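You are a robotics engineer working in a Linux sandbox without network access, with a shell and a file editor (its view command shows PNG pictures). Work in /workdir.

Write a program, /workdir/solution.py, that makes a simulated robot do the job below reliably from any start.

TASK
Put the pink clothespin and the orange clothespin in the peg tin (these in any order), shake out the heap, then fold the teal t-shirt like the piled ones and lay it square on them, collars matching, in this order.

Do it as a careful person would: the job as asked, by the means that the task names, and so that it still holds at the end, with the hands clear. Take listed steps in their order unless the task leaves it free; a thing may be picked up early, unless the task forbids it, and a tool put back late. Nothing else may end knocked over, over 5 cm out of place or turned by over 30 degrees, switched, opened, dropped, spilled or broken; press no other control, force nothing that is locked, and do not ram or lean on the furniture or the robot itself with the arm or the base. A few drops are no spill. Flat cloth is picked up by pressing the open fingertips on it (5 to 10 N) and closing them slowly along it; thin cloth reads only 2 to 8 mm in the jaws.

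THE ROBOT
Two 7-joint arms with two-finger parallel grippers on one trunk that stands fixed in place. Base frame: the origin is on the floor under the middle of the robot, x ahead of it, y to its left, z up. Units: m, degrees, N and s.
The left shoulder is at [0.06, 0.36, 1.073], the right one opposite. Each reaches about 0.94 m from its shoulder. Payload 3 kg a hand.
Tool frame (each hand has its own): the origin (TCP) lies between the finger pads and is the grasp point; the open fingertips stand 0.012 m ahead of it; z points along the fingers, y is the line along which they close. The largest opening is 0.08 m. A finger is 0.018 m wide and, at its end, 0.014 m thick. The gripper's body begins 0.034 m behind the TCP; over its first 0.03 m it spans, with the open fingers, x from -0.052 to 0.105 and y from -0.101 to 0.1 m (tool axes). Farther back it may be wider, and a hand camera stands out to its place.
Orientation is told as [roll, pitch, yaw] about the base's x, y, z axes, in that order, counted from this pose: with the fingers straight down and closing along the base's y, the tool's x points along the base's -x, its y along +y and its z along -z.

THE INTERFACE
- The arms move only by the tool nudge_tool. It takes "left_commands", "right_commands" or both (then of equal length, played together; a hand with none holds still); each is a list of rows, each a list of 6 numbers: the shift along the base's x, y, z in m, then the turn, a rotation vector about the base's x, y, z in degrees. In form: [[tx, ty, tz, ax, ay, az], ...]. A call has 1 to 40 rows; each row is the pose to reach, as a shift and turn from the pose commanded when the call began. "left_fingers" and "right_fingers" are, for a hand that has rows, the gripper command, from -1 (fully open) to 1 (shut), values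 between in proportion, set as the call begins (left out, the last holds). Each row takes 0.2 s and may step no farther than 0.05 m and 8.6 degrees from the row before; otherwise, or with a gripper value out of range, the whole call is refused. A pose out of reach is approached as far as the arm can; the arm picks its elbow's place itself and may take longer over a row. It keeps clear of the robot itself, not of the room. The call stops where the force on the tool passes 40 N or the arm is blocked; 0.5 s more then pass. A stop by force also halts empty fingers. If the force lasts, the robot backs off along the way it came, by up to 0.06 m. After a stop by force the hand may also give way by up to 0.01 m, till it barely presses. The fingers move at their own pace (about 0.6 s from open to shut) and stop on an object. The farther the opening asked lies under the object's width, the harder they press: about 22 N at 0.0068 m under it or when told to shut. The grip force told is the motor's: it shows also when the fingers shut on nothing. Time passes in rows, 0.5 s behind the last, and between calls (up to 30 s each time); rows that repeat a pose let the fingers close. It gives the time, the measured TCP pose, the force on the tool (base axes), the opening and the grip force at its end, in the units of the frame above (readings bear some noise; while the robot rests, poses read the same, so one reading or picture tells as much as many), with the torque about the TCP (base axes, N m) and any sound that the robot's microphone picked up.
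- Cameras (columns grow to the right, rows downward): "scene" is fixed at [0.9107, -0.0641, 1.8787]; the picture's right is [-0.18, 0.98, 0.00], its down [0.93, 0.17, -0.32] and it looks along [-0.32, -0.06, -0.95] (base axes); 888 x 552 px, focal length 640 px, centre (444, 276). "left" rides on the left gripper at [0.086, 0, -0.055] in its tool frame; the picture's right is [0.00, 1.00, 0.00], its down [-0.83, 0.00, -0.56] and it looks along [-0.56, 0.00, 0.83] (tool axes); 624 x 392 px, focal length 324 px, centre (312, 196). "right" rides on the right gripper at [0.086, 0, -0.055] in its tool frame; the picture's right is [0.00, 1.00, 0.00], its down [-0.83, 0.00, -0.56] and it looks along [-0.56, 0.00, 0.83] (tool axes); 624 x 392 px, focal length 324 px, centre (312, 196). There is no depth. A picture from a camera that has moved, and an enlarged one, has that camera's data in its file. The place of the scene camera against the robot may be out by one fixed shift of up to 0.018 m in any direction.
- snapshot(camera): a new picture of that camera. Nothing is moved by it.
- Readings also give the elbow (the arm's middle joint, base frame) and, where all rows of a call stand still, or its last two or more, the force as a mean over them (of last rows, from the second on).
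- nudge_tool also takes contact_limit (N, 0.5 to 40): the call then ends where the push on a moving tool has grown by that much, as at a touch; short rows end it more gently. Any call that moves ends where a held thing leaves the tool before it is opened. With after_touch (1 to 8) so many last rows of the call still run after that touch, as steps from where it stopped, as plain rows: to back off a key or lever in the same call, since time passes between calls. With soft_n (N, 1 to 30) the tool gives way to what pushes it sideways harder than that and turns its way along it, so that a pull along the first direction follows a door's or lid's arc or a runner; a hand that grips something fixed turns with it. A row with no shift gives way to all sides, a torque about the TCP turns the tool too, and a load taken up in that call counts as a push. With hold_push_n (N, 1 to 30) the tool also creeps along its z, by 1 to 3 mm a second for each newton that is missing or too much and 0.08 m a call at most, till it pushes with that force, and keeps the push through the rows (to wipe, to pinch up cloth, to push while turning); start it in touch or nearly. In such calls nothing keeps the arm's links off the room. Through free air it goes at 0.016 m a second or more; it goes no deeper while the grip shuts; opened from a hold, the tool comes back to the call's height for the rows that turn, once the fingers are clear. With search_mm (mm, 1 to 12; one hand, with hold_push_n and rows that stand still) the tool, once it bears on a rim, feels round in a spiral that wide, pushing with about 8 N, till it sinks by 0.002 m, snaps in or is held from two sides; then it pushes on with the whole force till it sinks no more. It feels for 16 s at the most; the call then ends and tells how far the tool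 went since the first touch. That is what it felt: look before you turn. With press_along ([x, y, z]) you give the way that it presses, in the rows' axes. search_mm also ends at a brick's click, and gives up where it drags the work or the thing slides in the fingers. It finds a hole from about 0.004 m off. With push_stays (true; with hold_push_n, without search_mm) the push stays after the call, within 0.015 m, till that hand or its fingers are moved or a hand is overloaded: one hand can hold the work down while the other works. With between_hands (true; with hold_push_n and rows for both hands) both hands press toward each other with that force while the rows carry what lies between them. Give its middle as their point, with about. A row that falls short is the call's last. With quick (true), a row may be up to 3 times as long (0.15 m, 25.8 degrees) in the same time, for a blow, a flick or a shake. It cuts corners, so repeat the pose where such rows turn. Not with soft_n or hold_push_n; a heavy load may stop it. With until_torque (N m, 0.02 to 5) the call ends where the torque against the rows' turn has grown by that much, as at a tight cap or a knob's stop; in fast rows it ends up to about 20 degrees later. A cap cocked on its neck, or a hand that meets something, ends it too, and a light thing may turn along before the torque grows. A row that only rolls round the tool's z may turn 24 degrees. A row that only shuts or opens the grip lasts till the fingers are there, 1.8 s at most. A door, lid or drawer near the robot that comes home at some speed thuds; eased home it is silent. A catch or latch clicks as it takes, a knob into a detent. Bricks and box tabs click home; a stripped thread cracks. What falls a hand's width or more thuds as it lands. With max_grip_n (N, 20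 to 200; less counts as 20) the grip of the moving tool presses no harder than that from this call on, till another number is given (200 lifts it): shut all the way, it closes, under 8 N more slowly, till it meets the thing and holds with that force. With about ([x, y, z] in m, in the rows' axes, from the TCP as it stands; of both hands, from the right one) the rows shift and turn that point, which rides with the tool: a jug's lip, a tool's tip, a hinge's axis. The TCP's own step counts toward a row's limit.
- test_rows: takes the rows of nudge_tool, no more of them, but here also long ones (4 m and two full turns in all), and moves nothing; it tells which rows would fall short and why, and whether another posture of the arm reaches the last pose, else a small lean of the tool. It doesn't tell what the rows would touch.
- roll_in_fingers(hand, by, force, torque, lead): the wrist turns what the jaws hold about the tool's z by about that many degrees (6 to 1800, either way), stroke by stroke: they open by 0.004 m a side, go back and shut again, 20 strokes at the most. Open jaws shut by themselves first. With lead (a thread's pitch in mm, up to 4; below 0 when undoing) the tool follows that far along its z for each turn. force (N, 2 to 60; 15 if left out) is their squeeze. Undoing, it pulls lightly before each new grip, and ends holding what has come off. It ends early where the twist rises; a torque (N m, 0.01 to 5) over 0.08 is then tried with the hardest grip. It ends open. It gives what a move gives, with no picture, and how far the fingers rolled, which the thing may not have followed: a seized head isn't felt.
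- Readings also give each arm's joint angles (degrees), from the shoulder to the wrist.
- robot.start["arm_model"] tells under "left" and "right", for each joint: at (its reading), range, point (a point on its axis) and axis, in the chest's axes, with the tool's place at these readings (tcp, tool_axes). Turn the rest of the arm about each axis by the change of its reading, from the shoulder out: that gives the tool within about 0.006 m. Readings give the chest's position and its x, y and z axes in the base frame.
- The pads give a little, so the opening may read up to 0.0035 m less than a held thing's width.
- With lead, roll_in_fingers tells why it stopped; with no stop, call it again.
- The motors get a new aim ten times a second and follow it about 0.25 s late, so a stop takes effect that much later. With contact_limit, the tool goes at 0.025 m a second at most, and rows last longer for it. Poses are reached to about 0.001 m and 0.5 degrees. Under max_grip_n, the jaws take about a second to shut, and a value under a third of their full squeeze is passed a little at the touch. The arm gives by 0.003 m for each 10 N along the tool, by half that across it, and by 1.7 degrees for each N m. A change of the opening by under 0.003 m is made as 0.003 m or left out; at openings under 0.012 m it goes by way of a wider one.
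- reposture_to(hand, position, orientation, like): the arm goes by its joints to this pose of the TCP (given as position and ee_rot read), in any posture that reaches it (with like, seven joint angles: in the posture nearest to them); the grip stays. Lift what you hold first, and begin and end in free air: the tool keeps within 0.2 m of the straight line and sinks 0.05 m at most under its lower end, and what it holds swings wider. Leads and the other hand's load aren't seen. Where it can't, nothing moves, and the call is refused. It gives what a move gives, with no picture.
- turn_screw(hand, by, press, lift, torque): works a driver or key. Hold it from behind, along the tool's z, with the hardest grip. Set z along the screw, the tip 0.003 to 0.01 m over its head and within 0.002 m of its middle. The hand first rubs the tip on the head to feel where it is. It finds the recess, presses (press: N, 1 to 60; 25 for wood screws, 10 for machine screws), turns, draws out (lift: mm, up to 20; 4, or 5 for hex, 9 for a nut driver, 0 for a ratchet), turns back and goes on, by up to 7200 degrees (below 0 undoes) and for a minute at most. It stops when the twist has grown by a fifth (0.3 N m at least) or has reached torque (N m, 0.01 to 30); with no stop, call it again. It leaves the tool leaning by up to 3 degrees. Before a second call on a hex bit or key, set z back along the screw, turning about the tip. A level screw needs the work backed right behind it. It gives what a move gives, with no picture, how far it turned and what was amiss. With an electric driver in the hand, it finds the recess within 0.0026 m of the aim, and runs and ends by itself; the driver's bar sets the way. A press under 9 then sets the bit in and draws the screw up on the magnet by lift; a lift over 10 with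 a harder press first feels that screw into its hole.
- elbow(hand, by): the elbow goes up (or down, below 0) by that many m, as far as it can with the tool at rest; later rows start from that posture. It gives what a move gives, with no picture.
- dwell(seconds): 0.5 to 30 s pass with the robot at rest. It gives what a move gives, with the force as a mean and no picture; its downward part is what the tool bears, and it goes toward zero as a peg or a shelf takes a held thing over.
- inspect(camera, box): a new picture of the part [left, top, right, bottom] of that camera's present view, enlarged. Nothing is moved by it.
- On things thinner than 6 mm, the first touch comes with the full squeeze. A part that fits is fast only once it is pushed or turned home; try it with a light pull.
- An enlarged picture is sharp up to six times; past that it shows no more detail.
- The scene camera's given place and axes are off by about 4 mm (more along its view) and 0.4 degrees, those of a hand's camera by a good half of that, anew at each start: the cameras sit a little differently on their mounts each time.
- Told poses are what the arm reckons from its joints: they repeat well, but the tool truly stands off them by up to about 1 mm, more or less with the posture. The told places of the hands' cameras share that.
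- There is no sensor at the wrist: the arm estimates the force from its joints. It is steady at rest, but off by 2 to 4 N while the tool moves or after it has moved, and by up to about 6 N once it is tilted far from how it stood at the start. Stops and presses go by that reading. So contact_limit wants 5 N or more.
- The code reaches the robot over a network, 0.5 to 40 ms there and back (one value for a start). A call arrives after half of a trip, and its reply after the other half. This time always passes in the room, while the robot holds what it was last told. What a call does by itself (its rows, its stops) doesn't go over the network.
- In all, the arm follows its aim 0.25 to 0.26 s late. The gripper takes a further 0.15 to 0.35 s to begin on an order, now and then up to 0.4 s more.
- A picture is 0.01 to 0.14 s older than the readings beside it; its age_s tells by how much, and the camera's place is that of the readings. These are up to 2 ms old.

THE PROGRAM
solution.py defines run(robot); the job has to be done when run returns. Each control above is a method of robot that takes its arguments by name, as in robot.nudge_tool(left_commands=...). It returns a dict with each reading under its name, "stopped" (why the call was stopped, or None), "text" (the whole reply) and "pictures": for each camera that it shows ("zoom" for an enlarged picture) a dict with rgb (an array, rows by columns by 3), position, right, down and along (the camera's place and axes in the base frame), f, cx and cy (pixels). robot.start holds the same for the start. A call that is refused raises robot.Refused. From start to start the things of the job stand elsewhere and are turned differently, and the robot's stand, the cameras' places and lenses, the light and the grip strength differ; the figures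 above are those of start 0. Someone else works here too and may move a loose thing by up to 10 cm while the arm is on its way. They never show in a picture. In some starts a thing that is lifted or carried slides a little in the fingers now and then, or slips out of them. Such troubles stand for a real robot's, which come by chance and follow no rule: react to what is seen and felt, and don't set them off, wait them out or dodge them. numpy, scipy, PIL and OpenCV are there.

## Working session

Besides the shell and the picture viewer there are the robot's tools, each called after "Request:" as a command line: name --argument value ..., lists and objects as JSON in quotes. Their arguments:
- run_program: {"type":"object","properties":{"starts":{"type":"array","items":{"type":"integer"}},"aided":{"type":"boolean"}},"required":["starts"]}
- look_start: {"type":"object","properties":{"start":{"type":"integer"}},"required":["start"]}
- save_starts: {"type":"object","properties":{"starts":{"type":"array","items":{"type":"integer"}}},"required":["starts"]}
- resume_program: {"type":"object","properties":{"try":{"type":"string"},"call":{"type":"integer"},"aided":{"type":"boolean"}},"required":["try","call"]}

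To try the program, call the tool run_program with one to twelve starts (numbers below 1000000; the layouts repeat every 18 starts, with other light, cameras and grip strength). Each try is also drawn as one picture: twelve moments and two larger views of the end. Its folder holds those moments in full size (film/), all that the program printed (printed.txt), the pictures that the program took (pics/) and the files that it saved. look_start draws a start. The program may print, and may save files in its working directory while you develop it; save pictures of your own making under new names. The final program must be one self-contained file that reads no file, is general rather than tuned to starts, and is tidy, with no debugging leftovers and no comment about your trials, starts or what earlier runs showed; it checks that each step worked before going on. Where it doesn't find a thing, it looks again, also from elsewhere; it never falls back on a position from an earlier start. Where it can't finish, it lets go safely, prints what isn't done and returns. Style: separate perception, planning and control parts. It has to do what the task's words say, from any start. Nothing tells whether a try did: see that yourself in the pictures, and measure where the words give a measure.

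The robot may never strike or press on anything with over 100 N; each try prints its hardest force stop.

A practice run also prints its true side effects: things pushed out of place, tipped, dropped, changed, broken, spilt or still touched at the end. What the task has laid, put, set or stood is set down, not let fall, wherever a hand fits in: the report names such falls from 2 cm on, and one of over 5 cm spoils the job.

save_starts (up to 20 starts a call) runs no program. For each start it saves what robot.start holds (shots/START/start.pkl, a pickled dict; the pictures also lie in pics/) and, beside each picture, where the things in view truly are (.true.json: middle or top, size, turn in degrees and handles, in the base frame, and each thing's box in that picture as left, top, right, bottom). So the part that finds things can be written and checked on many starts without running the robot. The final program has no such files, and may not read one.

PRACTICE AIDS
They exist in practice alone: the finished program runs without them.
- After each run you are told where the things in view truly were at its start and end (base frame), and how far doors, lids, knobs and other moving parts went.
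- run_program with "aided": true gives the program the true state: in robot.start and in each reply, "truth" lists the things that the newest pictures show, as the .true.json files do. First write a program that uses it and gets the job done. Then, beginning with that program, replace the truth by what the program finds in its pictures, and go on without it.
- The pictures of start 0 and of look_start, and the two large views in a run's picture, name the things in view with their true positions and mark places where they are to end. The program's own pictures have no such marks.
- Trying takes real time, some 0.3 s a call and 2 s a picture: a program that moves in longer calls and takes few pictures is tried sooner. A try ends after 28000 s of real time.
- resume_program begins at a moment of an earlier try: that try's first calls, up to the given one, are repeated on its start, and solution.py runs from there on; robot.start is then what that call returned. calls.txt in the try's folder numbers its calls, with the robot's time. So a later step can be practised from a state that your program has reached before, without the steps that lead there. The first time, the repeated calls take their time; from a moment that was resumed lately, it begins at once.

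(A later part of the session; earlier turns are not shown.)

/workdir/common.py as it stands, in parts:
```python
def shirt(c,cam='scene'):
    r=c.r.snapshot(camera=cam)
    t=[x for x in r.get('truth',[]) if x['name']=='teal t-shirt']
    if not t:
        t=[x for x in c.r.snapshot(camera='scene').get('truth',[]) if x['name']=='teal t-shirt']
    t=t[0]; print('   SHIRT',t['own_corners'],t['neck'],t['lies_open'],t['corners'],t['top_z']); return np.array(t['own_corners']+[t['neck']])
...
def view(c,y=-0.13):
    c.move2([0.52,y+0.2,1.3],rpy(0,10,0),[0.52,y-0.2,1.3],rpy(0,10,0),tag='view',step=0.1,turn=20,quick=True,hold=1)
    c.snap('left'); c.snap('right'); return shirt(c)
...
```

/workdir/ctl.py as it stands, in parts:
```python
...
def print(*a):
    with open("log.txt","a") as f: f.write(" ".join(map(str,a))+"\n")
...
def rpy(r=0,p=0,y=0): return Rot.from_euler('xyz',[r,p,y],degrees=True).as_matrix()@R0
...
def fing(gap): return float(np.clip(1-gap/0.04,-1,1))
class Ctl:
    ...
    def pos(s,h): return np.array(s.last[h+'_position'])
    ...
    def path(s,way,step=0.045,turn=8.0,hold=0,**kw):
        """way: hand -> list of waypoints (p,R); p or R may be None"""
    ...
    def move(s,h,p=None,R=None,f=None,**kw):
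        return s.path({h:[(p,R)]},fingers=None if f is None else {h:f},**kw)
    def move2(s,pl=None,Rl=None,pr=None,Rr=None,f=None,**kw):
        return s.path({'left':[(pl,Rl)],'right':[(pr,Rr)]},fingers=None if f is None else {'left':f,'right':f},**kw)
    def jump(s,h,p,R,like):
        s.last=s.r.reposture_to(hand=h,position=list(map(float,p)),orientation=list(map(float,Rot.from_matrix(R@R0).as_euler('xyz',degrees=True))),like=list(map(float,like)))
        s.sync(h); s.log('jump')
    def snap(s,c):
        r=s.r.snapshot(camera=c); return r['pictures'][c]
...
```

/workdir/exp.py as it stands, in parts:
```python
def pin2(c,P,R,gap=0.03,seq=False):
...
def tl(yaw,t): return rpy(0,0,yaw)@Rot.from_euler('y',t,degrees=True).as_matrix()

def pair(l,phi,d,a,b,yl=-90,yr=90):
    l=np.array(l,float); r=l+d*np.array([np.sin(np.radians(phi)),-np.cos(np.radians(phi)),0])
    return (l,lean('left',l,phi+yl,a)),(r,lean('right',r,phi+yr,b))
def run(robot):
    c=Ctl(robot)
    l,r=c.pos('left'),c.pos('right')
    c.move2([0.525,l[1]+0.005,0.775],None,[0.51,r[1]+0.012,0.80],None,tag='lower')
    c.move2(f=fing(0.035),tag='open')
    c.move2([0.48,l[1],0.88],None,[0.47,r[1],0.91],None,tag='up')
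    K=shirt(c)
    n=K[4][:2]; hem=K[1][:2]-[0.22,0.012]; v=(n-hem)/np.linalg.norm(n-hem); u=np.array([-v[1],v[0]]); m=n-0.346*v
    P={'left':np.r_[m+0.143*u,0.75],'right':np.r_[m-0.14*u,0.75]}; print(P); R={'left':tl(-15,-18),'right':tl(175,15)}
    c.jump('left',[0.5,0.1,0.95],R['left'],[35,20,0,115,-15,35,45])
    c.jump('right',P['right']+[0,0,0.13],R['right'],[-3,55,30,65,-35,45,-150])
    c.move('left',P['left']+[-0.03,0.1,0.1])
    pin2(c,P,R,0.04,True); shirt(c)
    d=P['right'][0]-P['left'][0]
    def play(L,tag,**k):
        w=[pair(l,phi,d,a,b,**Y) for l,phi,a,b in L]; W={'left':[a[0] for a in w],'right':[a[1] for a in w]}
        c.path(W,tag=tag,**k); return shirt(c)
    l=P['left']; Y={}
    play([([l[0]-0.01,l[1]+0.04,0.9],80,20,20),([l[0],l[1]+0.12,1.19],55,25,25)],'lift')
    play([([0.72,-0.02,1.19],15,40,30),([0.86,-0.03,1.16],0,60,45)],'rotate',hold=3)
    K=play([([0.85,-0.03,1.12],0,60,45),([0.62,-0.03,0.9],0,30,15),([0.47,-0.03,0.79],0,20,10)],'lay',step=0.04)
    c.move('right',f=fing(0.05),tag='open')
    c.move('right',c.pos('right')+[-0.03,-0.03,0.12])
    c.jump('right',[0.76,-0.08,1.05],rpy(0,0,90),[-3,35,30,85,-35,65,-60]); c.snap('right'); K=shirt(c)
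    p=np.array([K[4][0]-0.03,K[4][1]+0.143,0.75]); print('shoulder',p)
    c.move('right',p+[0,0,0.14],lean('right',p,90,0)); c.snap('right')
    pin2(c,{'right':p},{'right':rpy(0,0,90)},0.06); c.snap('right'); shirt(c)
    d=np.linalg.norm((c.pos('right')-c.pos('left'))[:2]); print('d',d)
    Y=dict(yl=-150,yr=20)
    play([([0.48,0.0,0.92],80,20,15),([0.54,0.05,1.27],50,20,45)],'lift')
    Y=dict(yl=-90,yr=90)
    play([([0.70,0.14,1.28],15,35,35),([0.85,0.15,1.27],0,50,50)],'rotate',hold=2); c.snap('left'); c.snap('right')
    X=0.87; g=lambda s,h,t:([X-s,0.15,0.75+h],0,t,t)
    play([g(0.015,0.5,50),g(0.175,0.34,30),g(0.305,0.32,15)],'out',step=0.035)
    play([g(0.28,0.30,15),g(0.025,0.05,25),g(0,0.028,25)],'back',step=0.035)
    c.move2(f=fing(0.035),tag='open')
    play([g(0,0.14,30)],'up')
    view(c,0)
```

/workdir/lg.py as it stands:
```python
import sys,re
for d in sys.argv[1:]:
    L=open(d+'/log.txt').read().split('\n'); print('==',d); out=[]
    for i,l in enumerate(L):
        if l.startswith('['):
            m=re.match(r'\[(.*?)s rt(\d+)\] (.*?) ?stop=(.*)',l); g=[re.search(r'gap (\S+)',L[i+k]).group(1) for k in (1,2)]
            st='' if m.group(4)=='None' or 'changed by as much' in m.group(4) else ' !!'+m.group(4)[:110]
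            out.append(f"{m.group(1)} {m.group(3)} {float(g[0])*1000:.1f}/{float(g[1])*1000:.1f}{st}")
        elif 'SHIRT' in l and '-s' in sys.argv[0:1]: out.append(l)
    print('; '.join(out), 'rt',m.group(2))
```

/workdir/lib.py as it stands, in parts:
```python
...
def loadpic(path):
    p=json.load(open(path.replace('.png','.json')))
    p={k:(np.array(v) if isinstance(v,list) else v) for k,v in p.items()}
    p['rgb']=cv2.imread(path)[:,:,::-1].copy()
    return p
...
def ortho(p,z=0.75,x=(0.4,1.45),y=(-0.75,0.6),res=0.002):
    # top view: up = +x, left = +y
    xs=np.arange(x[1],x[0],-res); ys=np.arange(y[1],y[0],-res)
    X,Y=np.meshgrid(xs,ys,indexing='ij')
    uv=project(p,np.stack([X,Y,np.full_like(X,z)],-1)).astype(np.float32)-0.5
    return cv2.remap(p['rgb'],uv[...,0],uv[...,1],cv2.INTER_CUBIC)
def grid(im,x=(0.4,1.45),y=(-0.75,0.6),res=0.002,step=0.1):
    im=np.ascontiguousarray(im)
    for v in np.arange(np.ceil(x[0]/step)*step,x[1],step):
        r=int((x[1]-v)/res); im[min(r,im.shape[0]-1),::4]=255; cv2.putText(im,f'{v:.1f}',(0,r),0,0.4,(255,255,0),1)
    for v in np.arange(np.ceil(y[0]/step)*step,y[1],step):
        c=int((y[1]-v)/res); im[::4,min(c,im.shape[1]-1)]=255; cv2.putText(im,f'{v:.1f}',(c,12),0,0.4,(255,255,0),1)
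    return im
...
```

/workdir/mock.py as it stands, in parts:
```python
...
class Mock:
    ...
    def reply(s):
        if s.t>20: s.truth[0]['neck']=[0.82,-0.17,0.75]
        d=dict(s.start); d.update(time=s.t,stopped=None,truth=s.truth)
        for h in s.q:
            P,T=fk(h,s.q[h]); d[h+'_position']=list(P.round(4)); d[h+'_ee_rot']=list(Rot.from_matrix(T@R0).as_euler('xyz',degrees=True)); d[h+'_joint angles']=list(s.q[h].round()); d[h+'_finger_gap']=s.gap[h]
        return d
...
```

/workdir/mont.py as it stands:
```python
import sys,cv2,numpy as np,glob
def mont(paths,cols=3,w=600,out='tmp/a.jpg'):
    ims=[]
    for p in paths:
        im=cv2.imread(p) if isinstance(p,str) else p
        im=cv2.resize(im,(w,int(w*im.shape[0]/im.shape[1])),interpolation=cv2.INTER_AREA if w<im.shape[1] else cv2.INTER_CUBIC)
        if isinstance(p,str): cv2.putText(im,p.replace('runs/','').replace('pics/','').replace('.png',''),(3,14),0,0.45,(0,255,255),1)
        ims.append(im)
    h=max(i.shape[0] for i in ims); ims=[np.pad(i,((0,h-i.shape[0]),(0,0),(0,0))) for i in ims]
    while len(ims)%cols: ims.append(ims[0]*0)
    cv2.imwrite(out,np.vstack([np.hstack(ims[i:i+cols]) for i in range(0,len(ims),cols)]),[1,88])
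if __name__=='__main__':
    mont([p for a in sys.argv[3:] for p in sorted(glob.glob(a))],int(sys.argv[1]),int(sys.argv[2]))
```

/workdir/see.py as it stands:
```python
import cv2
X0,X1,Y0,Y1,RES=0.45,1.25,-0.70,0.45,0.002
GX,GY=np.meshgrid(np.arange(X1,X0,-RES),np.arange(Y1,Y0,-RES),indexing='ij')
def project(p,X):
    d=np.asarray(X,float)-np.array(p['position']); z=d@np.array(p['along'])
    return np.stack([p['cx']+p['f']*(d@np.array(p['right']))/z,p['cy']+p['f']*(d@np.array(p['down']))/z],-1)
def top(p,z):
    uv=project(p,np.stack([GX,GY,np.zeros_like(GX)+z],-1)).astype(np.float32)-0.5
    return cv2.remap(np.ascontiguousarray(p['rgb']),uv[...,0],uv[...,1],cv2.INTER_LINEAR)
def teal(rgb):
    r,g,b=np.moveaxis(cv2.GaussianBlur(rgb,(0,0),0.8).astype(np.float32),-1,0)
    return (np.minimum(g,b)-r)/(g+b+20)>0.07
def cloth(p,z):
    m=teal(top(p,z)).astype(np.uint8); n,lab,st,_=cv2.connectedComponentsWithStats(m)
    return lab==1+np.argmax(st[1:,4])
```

View /workdir/tmp/a.jpg

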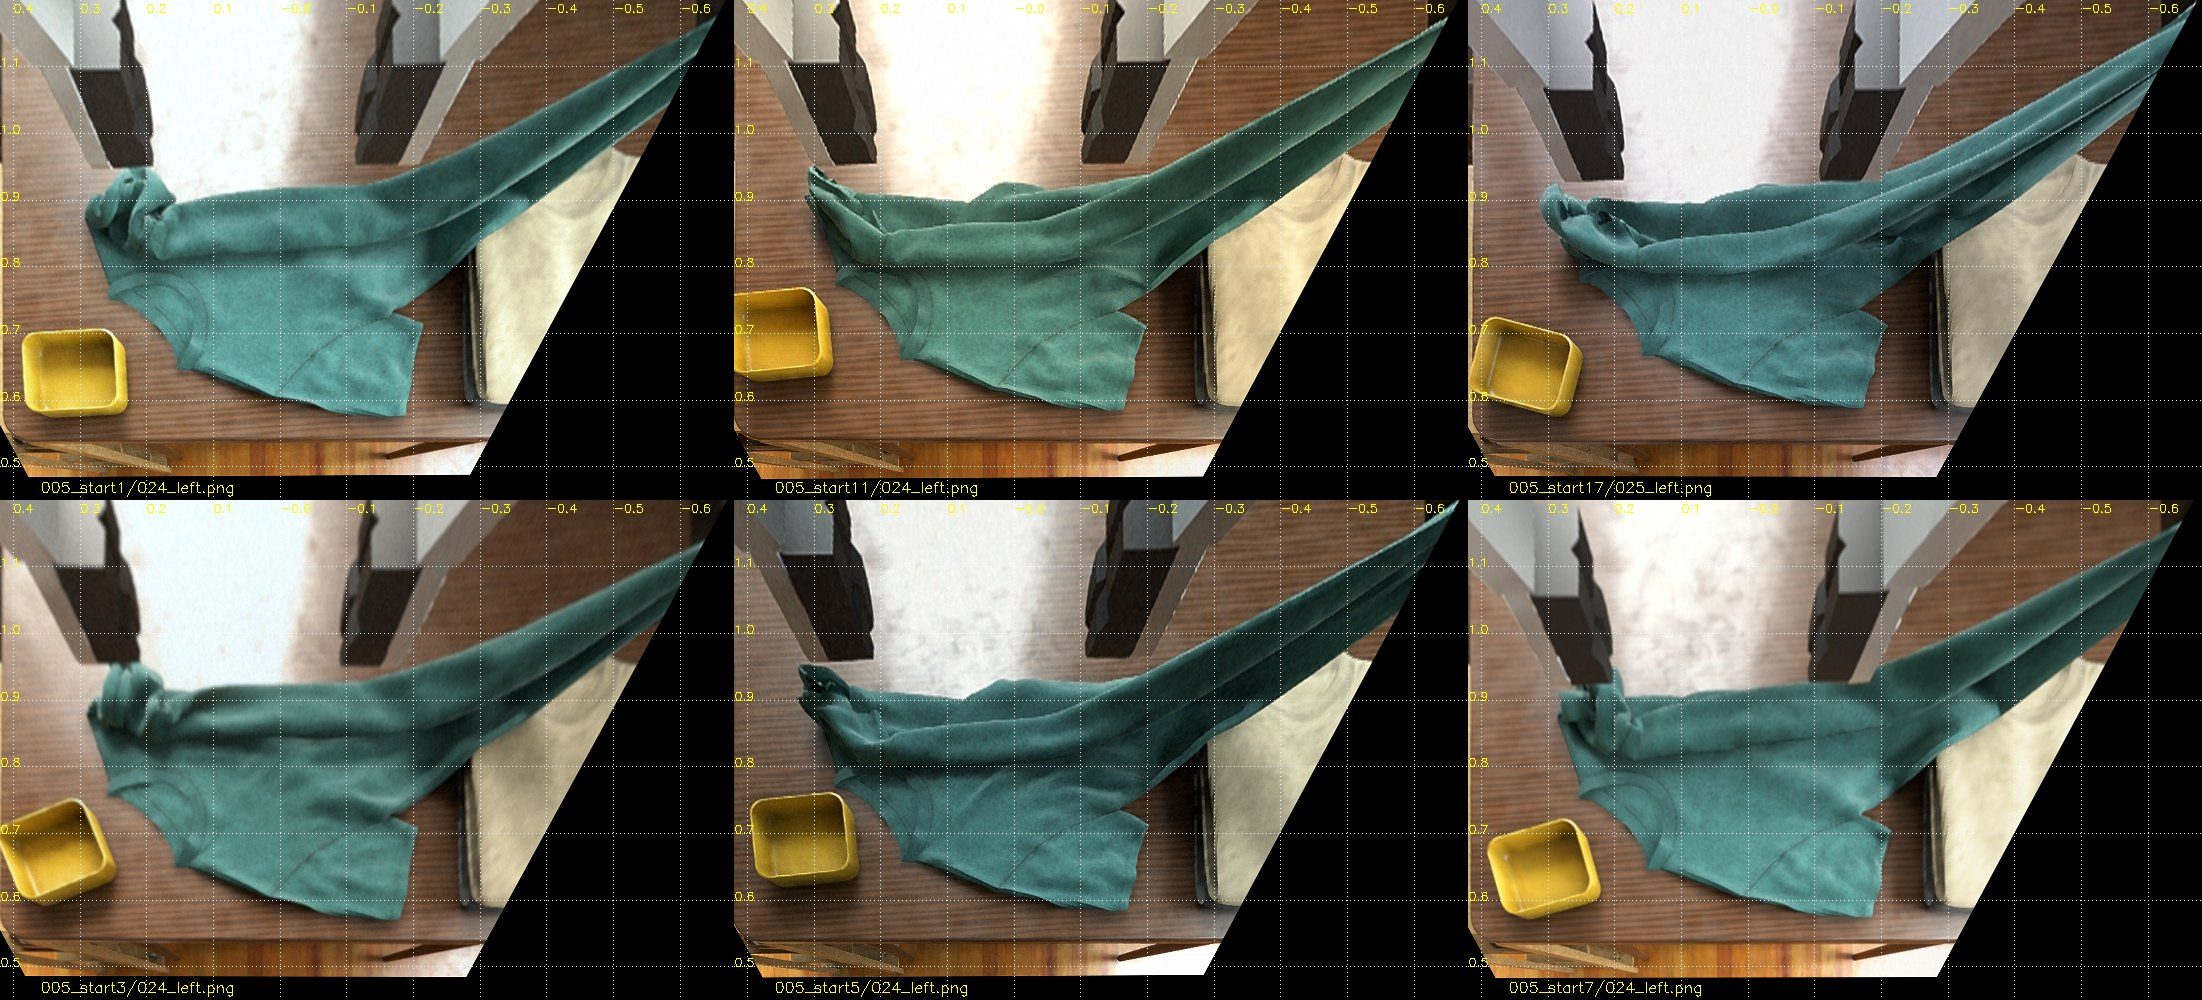

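```bash
cd /workdir && python3 - <<'E'
s=open('exp.py').read()
i=s.index('def run(robot):')
s=s[:i]+'''def run(robot):
    c=Ctl(robot)
    l,r=c.pos('left'),c.pos('right')
    c.move2([0.525,l[1]+0.005,0.775],None,[0.51,r[1]+0.012,0.80],None,tag='lower')
    c.move2(f=fing(0.035),tag='open')
    c.move2([0.48,l[1],0.88],None,[0.47,r[1],0.91],None,tag='up')
    K=shirt(c)
    n=K[4][:2]; hem=K[1][:2]-[0.22,0.012]; v=(n-hem)/np.linalg.norm(n-hem); u=np.array([-v[1],v[0]]); m=n-0.333*v
    P={'left':np.r_[m+0.143*u,0.75],'right':np.r_[m-0.143*u,0.75]}; print(P); R={'left':tl(-15,-18),'right':tl(175,15)}
    c.jump('left',[0.5,0.1,0.95],R['left'],[35,20,0,115,-15,35,45])
    c.jump('right',P['right']+[0,0,0.13],R['right'],[-3,55,30,65,-35,45,-150])
    c.move('left',P['left']+[-0.03,0.1,0.1])
    pin2(c,P,R,0.035,True); shirt(c)
    d=P['right'][0]-P['left'][0]+0.005
    def play(L,tag,**k):
        w=[pair(l,phi,d,a,b,**Y) for l,phi,a,b in L]; W={'left':[a[0] for a in w],'right':[a[1] for a in w]}
        c.path(W,tag=tag,**k); return shirt(c)
    l=P['left']; Y={}
    play([([l[0]-0.01,l[1]+0.04,0.9],80,20,20),([l[0],l[1]+0.12,1.19],55,25,25)],'lift')
    play([([0.72,-0.02,1.17],15,40,30),([0.885,-0.03,1.12],0,60,45)],'rotate',hold=3); c.snap('left'); c.snap('right')
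    K=play([([0.86,-0.03,1.09],0,58,42),([0.77,-0.03,1.045],0,45,32),([0.57,-0.03,0.86],0,25,15),([0.47,-0.03,0.79],0,20,10)],'lay',step=0.035)
    c.move('right',f=fing(0.05),tag='open')
    c.move('right',c.pos('right')+[0.02,-0.03,0.10])
    c.path({'right':[([0.66,-0.2,1.02],rpy(0,0,90)),([0.76,-0.06,1.0],rpy(0,0,90))]},tag='look'); c.snap('right'); K=shirt(c)
    for k,(gap,dx) in enumerate([(0.06,-0.035),(0.08,-0.04),(0.08,-0.06)]):
        p=np.array([K[4][0]+dx,K[4][1]+0.143,0.75]); print('shoulder',p)
        pin2(c,{'right':p},{'right':rpy(0,0,90)},gap); c.snap('right')
        c.move('right',p+[-0.02,0,0.15],tag='try'); c.snap('right'); c.snap('left'); Q=shirt(c)
        if Q[0][2]>0.765 or k==2: break
        c.move('right',p+[0,0,0.02]); c.move('right',f=fing(gap)); c.move('right',p+[0,0,0.2]); c.snap('right'); K=shirt(c)
    d=np.linalg.norm((p-c.pos('left'))[:2])-0.005; print('d',d)
    Y=dict(yl=-180,yr=0)
    play([([0.49,0.0,0.92],80,20,5),([0.56,0.07,1.27],50,20,25)],'lift')
    play([([0.70,0.12,1.28],15,35,35),([0.82,0.12,1.27],0,45,45)],'rotate',hold=2); c.snap('left'); c.snap('right')
    X=0.845; g=lambda s,h,t:([X-s,0.12,0.75+h],0,t,t)
    play([g(0.015,0.5,45),g(0.175,0.34,30),g(0.305,0.32,15)],'out',step=0.035); c.snap('left'); c.snap('right')
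    play([g(0.28,0.30,15),g(0.025,0.05,14),g(0,0.03,14)],'back',step=0.035)
    c.move2(f=fing(0.045),tag='open')
    play([g(0,0.14,20)],'up')
    view(c,0)
'''
open('exp.py','w').write(s)
E
cat ctl.py common.py see.py exp.py > solution.py && python3 mock.py 7 '[[56.7,32.1,-23.7,129.4,59.0,10.4,-109.5],[-18.6,19.2,4.3,143.6,-12.2,2.4,-92.9]]'; sed -i 's/\[0.82,-0.17,0.75\]/[0.79,-0.17,0.75]/' mock.py;  python3 mock.py 7 '[[56.7,32.1,-23.7,129.4,59.0,10.4,-109.5],[-18.6,19.2,4.3,143.6,-12.2,2.4,-92.9]]'; tail -50 tmp/log.txt | cut -c1-200 | sed 's/np.float64//g' | grep -A2 -E 'lift|rotate|out|back' | sed 's/.*q /q /'
```

```text
call 25 left short 0.114 dq 43 [0.52 0.2  1.3 ] [   2.   93.  164.   75.  -32.  179. -209.]
time 48.3
call 25 left short 0.114 dq 43 [0.52 0.2  1.3 ] [   2.   93.  164.   75.  -32.  179. -209.]
time 48.3
[35.5s rt0] lift stop=None
q [np.float6
q [np.flo
--
[38.0s rt0] rotate stop=None
q [
q [np.float
--
[40.9s rt0] out stop=None
q [
q [np.float
--
[44.0s rt0] back stop=None
q [np.float6
q [np.
```

```bash
cd /workdir && sed -i "s/^    view(c,0)/    c.jump('left',[0.52,0.2,1.3],rpy(0,10,0),[30,-4,-10,88,1,105,19]); view(c,0)/" exp.py && sed -i 's/list(P.round(4))/P.round(4).tolist()/; s/list(s.q\[h\].round())/s.q[h].round().tolist()/; s/list(Rot.from_matrix(T@R0).as_euler(.xyz.,degrees=True))/Rot.from_matrix(T@R0).as_euler("xyz",degrees=True).round(2).tolist()/' mock.py && cat ctl.py common.py see.py exp.py > solution.py && python3 mock.py 7 '[[56.7,32.1,-23.7,129.4,59.0,10.4,-109.5],[-18.6,19.2,4.3,143.6,-12.2,2.4,-92.9]]'; tail -40 tmp/log.txt | sed 's/F \[.*q /q /' | cut -c1-150
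```

```text
time 49.699999999999996
     l [0.47, -0.03, 0.79] [14.77, -13.63, -91.78] q [38.0, 31.0, -0.0, 132.0, -32.0, -4.0, -19.0]
     r [0.755, -0.027, 0.782] [-0.0, -0.0, 90.0] q [7.0, 69.0, 32.0, 59.0, -35.0, 60.0, -51.0]
[31.5s rt0] close stop=None
     l [0.47, -0.03, 0.79] [14.77, -13.63, -91.78] q [38.0, 31.0, -0.0, 132.0, -32.0, -4.0, -19.0]
     r [0.755, -0.027, 0.782] [-0.0, -0.0, 90.0] q [7.0, 69.0, 32.0, 59.0, -35.0, 60.0, -51.0]
[32.6s rt0] try stop=None
     l [0.47, -0.03, 0.79] [14.77, -13.63, -91.78] q [38.0, 31.0, -0.0, 132.0, -32.0, -4.0, -19.0]
     r [0.735, -0.027, 0.9] [-0.0, -0.0, 90.0] q [3.0, 54.0, 36.0, 70.0, -32.0, 65.0, -49.0]
   SHIRT [[0.51, -0.47, 0.79], [0.94, -0.45, 0.75], [1.13, 0.06, 0.75], [0.52, 0.06, 0.72]] [0.79, -0.17, 0.75] 1 [] 0
d 0.2800157890363269
[35.5s rt0] lift stop=None
     l [0.56, 0.07, 1.27] [19.73, 3.37, -129.41] q [-4.0, -10.0, 31.0, 105.0, 7.0, 64.0, -105.0]
     r [0.7745, -0.11, 1.27] [-13.4, -21.31, 52.53] q [-6.0, 29.0, 38.0, 62.0, -21.0, 69.0, -22.0]
   SHIRT [[0.51, -0.47, 0.79], [0.94, -0.45, 0.75], [1.13, 0.06, 0.75], [0.52, 0.06, 0.72]] [0.79, -0.17, 0.75] 1 [] 0
[38.0s rt0] rotate stop=None
     l [0.82, 0.12, 1.27] [16.76, 42.4, -173.46] q [-3.0, 24.0, 27.0, 77.0, -17.0, 37.0, -154.0]
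     r [0.82, -0.16, 1.27] [14.28, -43.14, -5.67] q [-10.0, 22.0, 30.0, 80.0, -18.0, 36.0, 25.0]
   SHIRT [[0.51, -0.47, 0.79], [0.94, -0.45, 0.75], [1.13, 0.06, 0.75], [0.52, 0.06, 0.72]] [0.79, -0.17, 0.75] 1 [] 0
[40.9s rt0] out stop=None
     l [0.54, 0.12, 1.07] [6.83, 13.39, -179.2] q [-8.0, -10.0, 34.0, 133.0, 9.0, 41.0, -160.0]
     r [0.54, -0.16, 1.07] [5.88, -13.82, -0.71] q [-15.0, -14.0, 36.0, 136.0, 13.0, 41.0, 13.0]
   SHIRT [[0.51, -0.47, 0.79], [0.94, -0.45, 0.75], [1.13, 0.06, 0.75], [0.52, 0.06, 0.72]] [0.79, -0.17, 0.75] 1 [] 0
[44.0s rt0] back stop=None
     l [0.845, 0.12, 0.78] [4.17, 13.38, -179.51] q [6.0, 70.0, 20.0, 56.0, -26.0, 43.0, -153.0]
     r [0.8449, -0.1601, 0.78] [3.53, -13.56, -0.42] q [0.0, 68.0, 22.0, 62.0, -29.0, 41.0, 27.0]
   SHIRT [[0.51, -0.47, 0.79], [0.94, -0.45, 0.75], [1.13, 0.06, 0.75], [0.52, 0.06, 0.72]] [0.79, -0.17, 0.75] 1 [] 0
[44.7s rt0] open stop=None
     l [0.845, 0.12, 0.78] [4.17, 13.38, -179.51] q [6.0, 70.0, 20.0, 56.0, -26.0, 43.0, -153.0]
     r [0.8449, -0.1601, 0.78] [3.53, -13.56, -0.42] q [0.0, 68.0, 22.0, 62.0, -29.0, 41.0, 27.0]
[45.8s rt0] up stop=None
     l [0.845, 0.12, 0.89] [6.07, 19.09, -178.98] q [2.0, 55.0, 22.0, 70.0, -26.0, 39.0, -151.0]
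     r [0.845, -0.16, 0.89] [5.13, -19.36, -0.88] q [-3.0, 54.0, 25.0, 74.0, -30.0, 38.0, 29.0]
   SHIRT [[0.51, -0.47, 0.79], [0.94, -0.45, 0.75], [1.13, 0.06, 0.75], [0.52, 0.06, 0.72]] [0.79, -0.17, 0.75] 1 [] 0
[47.8s rt0] jump stop=None
     l [0.52, 0.2, 1.3] [-0.0, 10.0, -0.0] q [29.0, -4.0, -11.0, 87.0, 3.0, 106.0, 19.0]
     r [0.845, -0.16, 0.89] [5.13, -19.36, -0.88] q [-3.0, 54.0, 25.0, 74.0, -30.0, 38.0, 29.0]
[49.7s rt0] view stop=None
     l [0.52, 0.2, 1.3] [-0.0, 10.0, -0.0] q [29.0, -4.0, -11.0, 87.0, 3.0, 106.0, 19.0]
     r [0.52, -0.2, 1.3] [0.0, 10.0, -0.0] q [-24.0, -5.0, 40.0, 87.0, 6.0, 106.0, 16.0]
   SHIRT [[0.51, -0.47, 0.79], [0.94, -0.45, 0.75], [1.13, 0.06, 0.75], [0.52, 0.06, 0.72]] [0.79, -0.17, 0.75] 1 [] 0
```

Request:
resume_program --try "runs/008_start7" --call 36 --aided true

```text
start 7: the program ran to its end; ended at 149 s after 56 calls; force stops 0; side effects: none; picture: runs/016_start7/film.png
truly, at the start (base frame, m): pink clothespin middle [0.642, -0.59, 0.758], turned -80.0 degrees; peg tin inside top [0.639, 0.294, 0.754], turned -74.0 degrees; orange clothespin middle [0.75, -0.579, 0.758], turned -81.0 degrees; teal t-shirt middle [0.724, 0.005, 0.791], its own corners (two of the hem, then the upper outer ends) [[0.629, -0.008, 0.759], [0.732, 0.027, 0.751], [0.638, -0.102, 0.758], [0.649, 0.069, 0.751]], the middle of its top edge [0.83, -0.029, 0.754], 12% lying open; folded beige t-shirt middle [0.762, -0.393, 0.779], turned -88.0 degrees; folded grey t-shirt middle [0.769, -0.4, 0.759], turned -91.0 degrees
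truly, at the end (base frame, m): pink clothespin middle [0.642, -0.59, 0.758], turned -80.0 degrees; peg tin inside top [0.639, 0.294, 0.754], turned -74.0 degrees; orange clothespin middle [0.75, -0.579, 0.758], turned -81.0 degrees; teal t-shirt middle [0.72, -0.007, 0.763], its own corners (two of the hem, then the upper outer ends) [[0.86, -0.144, 0.756], [0.721, -0.049, 0.752], [0.665, -0.05, 0.751], [0.741, -0.112, 0.751]], the middle of its top edge [0.694, -0.199, 0.752], 33% lying open
truly, parts that move: brown carton back bottom flap turns from 90 (shut) to 0 (open) degrees: 0 at the start, 0 to 0 on the way, 0 at the end
```

```bash
cd /workdir; python3 lg.py runs/016_start7; grep -E 'SHIRT|shoulder|^d ' runs/016_start7/log.txt | cut -c1-150; ls runs/016_start7/pics/*.png | xargs -n1 basename | tr '\n' ' '; python3 mont.py 4 500 'runs/016_start7/pics/*_[lr]*.png'
```

```text
== runs/016_start7
71.4 lower 3.0/2.7; 72.5 open 35.0/34.8; 74.4 up 35.0/34.8; 78.6 jump 35.0/34.8; 82.3 jump 35.0/34.8; 83.9  35.0/34.8; 85.4 above 35.0/34.8; 87.3 above 35.0/34.8; 89.2 press 35.0/34.8; 94.8 close 0.0/3.7; 96.0 again 49.3/3.7; 97.9 press 49.5/3.7; 100.3 close 4.0/3.7; 103.0 lift 3.7/2.7; 106.2 rotate 3.5/2.5; 110.3 lay 3.5/2.5; 111.7 open 3.5/50.3; 112.8  3.5/50.3; 115.4 look 3.5/50.3; 117.3 above 3.5/60.2; 119.8 press 3.5/59.2; 125.3 close 3.5/8.0; 126.5 try 3.5/7.3; 129.7 lift 3.2/7.0; 132.2 rotate 3.2/7.0; 135.5 out 3.0/7.0; 138.9 back 3.2/7.0; 140.2 open 45.2/45.0; 141.5 up 45.2/45.0; 146.5 jump 45.2/45.0; 148.6 view 45.2/45.0 rt 946
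   SHIRT [[0.527, -0.479, 0.718], [0.953, -0.449, 0.802], [0.988, 0.071, 0.751], [0.635, 0.034, 0.751]] [0.711, 0.18, 0.752] 0.82 [[1.008, 0.084, 0.76
   SHIRT [[0.521, -0.461, 0.719], [0.948, -0.445, 0.804], [0.985, 0.066, 0.752], [0.634, 0.021, 0.751]] [0.711, 0.166, 0.752] 0.79 [[1.008, 0.074, 0.7
   SHIRT [[0.549, -0.042, 0.85], [0.773, -0.223, 0.857], [0.843, -0.274, 0.918], [0.561, -0.01, 0.892]] [0.707, -0.113, 0.836] 0.11 [[0.568, 0.06, 0.9
   SHIRT [[0.862, -0.012, 0.791], [0.845, -0.279, 0.801], [0.893, -0.383, 0.846], [0.901, -0.007, 0.834]] [0.904, -0.162, 0.775] 0.12 [[0.846, 0.03, 1
   SHIRT [[0.758, -0.017, 0.752], [0.758, -0.294, 0.796], [0.693, -0.378, 0.791], [0.716, 0.019, 0.751]] [0.778, -0.183, 0.752] 0.38 [[0.741, 0.038, 0
   SHIRT [[0.759, -0.017, 0.752], [0.758, -0.293, 0.795], [0.693, -0.378, 0.791], [0.716, 0.019, 0.751]] [0.778, -0.183, 0.752] 0.38 [[0.741, 0.038, 0
shoulder [ 0.743 -0.04   0.75 ]
   SHIRT [[0.725, -0.022, 0.876], [0.758, -0.293, 0.795], [0.693, -0.378, 0.791], [0.74, 0.003, 0.751]] [0.778, -0.149, 0.793] 0.35 [[0.734, 0.028, 0.
d 0.2683940928403538
   SHIRT [[0.793, -0.086, 1.252], [0.713, -0.057, 0.839], [0.642, -0.086, 0.773], [0.783, -0.034, 1.113]] [0.788, -0.144, 1.116] 0.11 [[0.554, 0.111, 
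   SHIRT [[0.851, -0.152, 1.259], [0.867, -0.043, 0.829], [0.786, -0.039, 0.764], [0.881, -0.114, 1.122]] [0.805, -0.191, 1.109] 0.11 [[0.894, 0.114, 
   SHIRT [[0.567, -0.147, 1.043], [0.7, -0.05, 0.755], [0.645, -0.052, 0.751], [0.59, -0.112, 0.903]] [0.515, -0.196, 0.918] 0.17 [[0.536, 0.143, 0.92
   SHIRT [[0.865, -0.142, 0.754], [0.721, -0.049, 0.752], [0.665, -0.05, 0.751], [0.741, -0.113, 0.751]] [0.696, -0.198, 0.752] 0.32 [[0.873, 0.121, 0
   SHIRT [[0.86, -0.144, 0.756], [0.721, -0.049, 0.752], [0.665, -0.05, 0.751], [0.741, -0.112, 0.751]] [0.694, -0.199, 0.752] 0.33 [[0.867, 0.124, 0.
   SHIRT [[0.86, -0.144, 0.756], [0.721, -0.049, 0.752], [0.665, -0.05, 0.751], [0.741, -0.112, 0.751]] [0.694, -0.199, 0.752] 0.33 [[0.867, 0.124, 0.
049_scene.png 053_scene.png 068_scene.png 070_scene.png 072_scene.png 073_left.png 074_right.png 076_scene.png 080_right.png 081_scene.png 086_right.png 088_right.png 089_left.png 090_scene.png 092_scene.png 094_scene.png 095_left.png 096_right.png 098_scene.png 099_left.png 100_right.png 102_scene.png 105_scene.png 108_left.png 109_right.png 110_scene.png 
```

View /workdir/tmp/a.jpg

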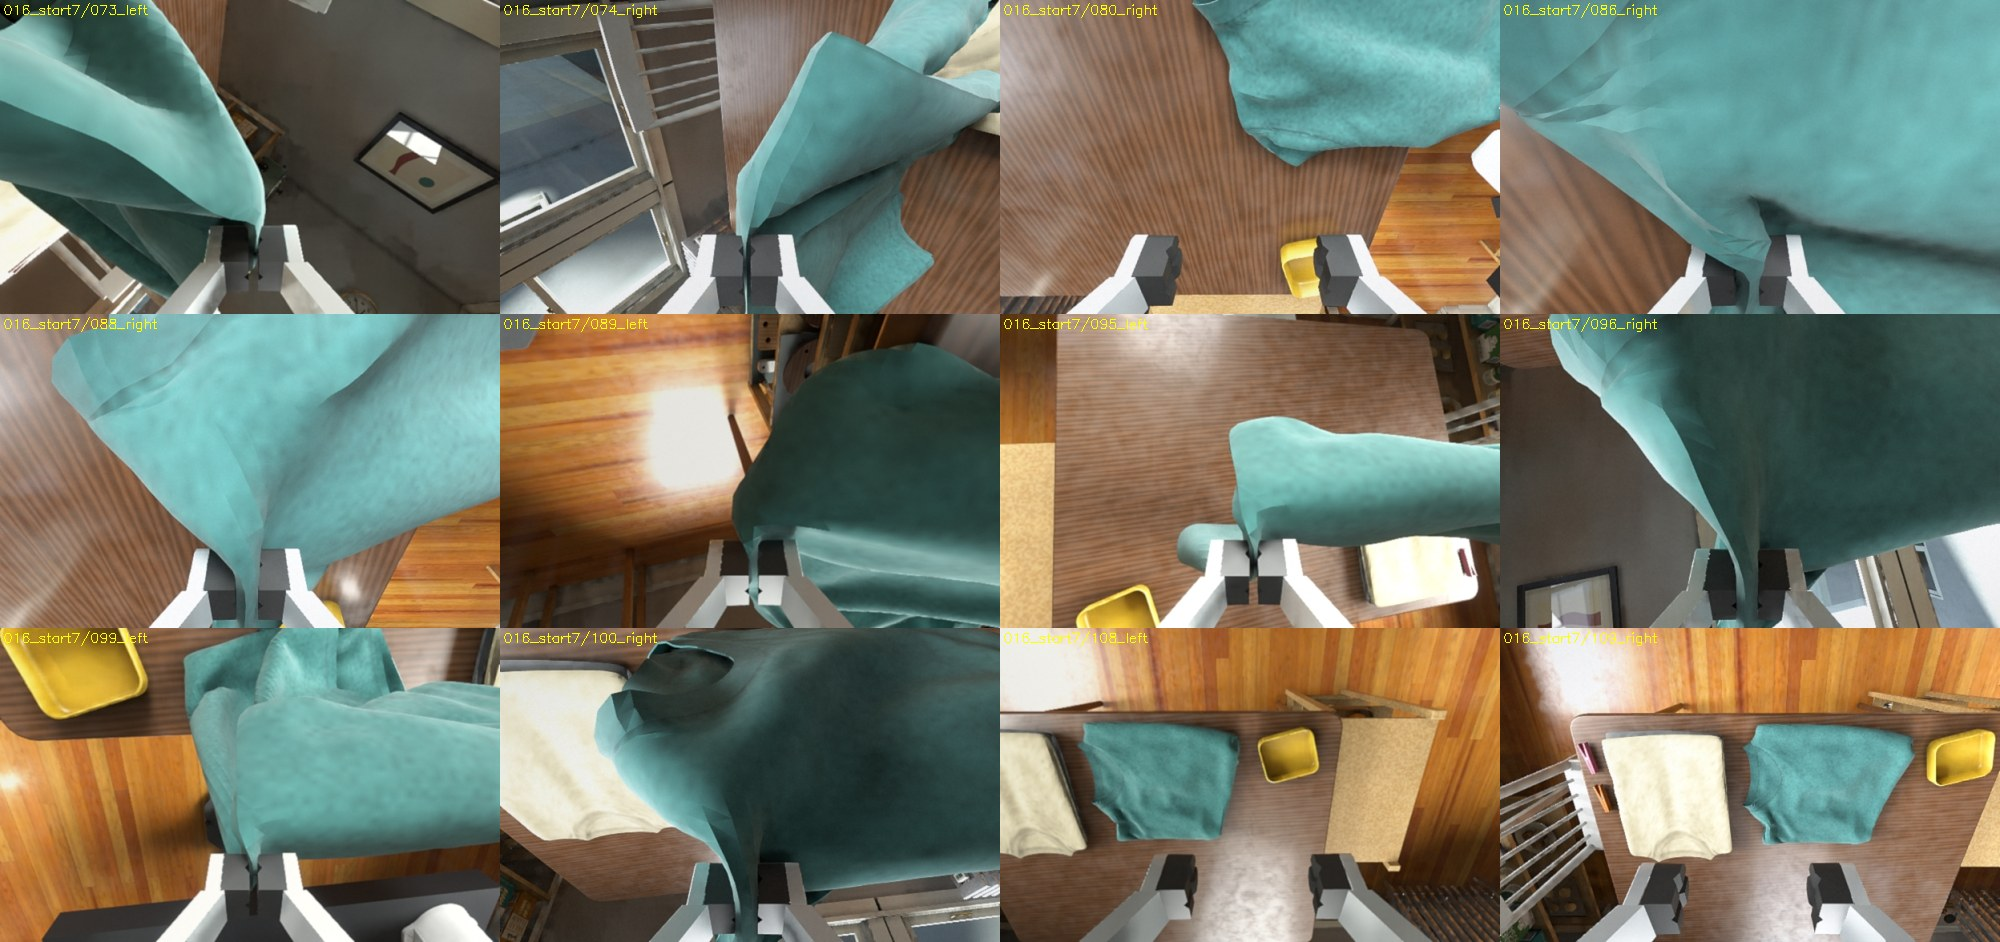

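View /workdir/runs/016_start7/film.png

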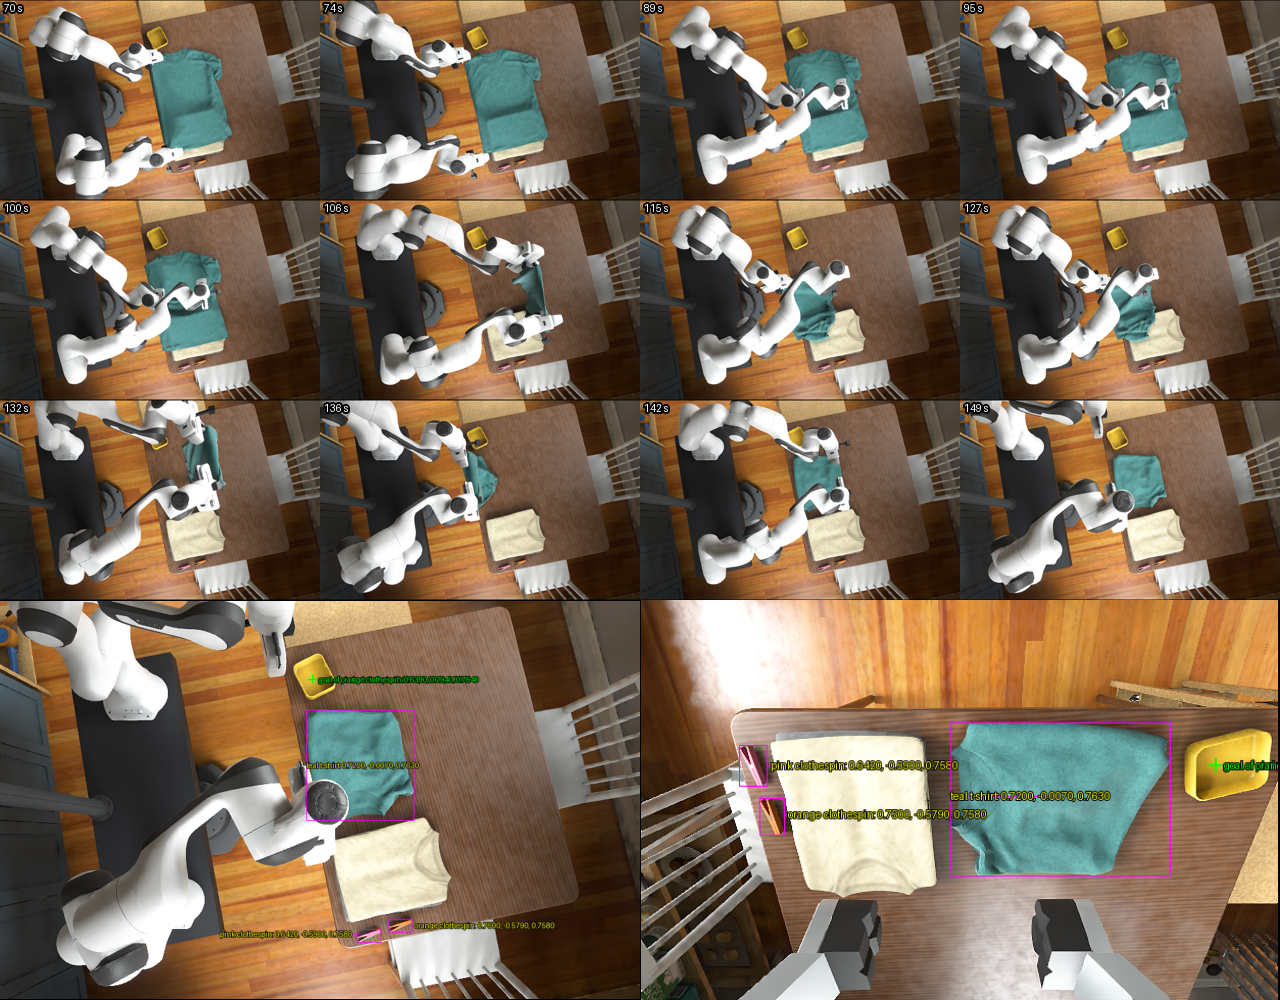

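```bash
cd /workdir && cat > crop.py <<'E'
import sys,glob
from lib import *
from mont import mont
z=float(sys.argv[1]); x0,x1,y0,y1=map(float,sys.argv[2].split(',')); res=float(sys.argv[3]); ims=[]
for a in sys.argv[5:]:
  for f in sorted(glob.glob(a)):
    p=loadpic(f); im=grid(ortho(p,z,(x0,x1),(y0,y1),res),(x0,x1),(y0,y1),res)
    cv2.putText(im,f.replace('runs/','').replace('pics/',''),(40,im.shape[0]-8),0,0.45,(255,255,0),1); ims.append(im[:,:,::-1].copy())
mont(ims,int(sys.argv[4]),ims[0].shape[1])
E
python3 crop.py 0.762 0.45,1.0,-0.58,0.28 0.001 2 'runs/016_start7/pics/10[89]_[lr]*.png' runs/016_start7/pics/080_right.png runs/016_start7/pics/076_scene.png
```

```text
(no output)
```

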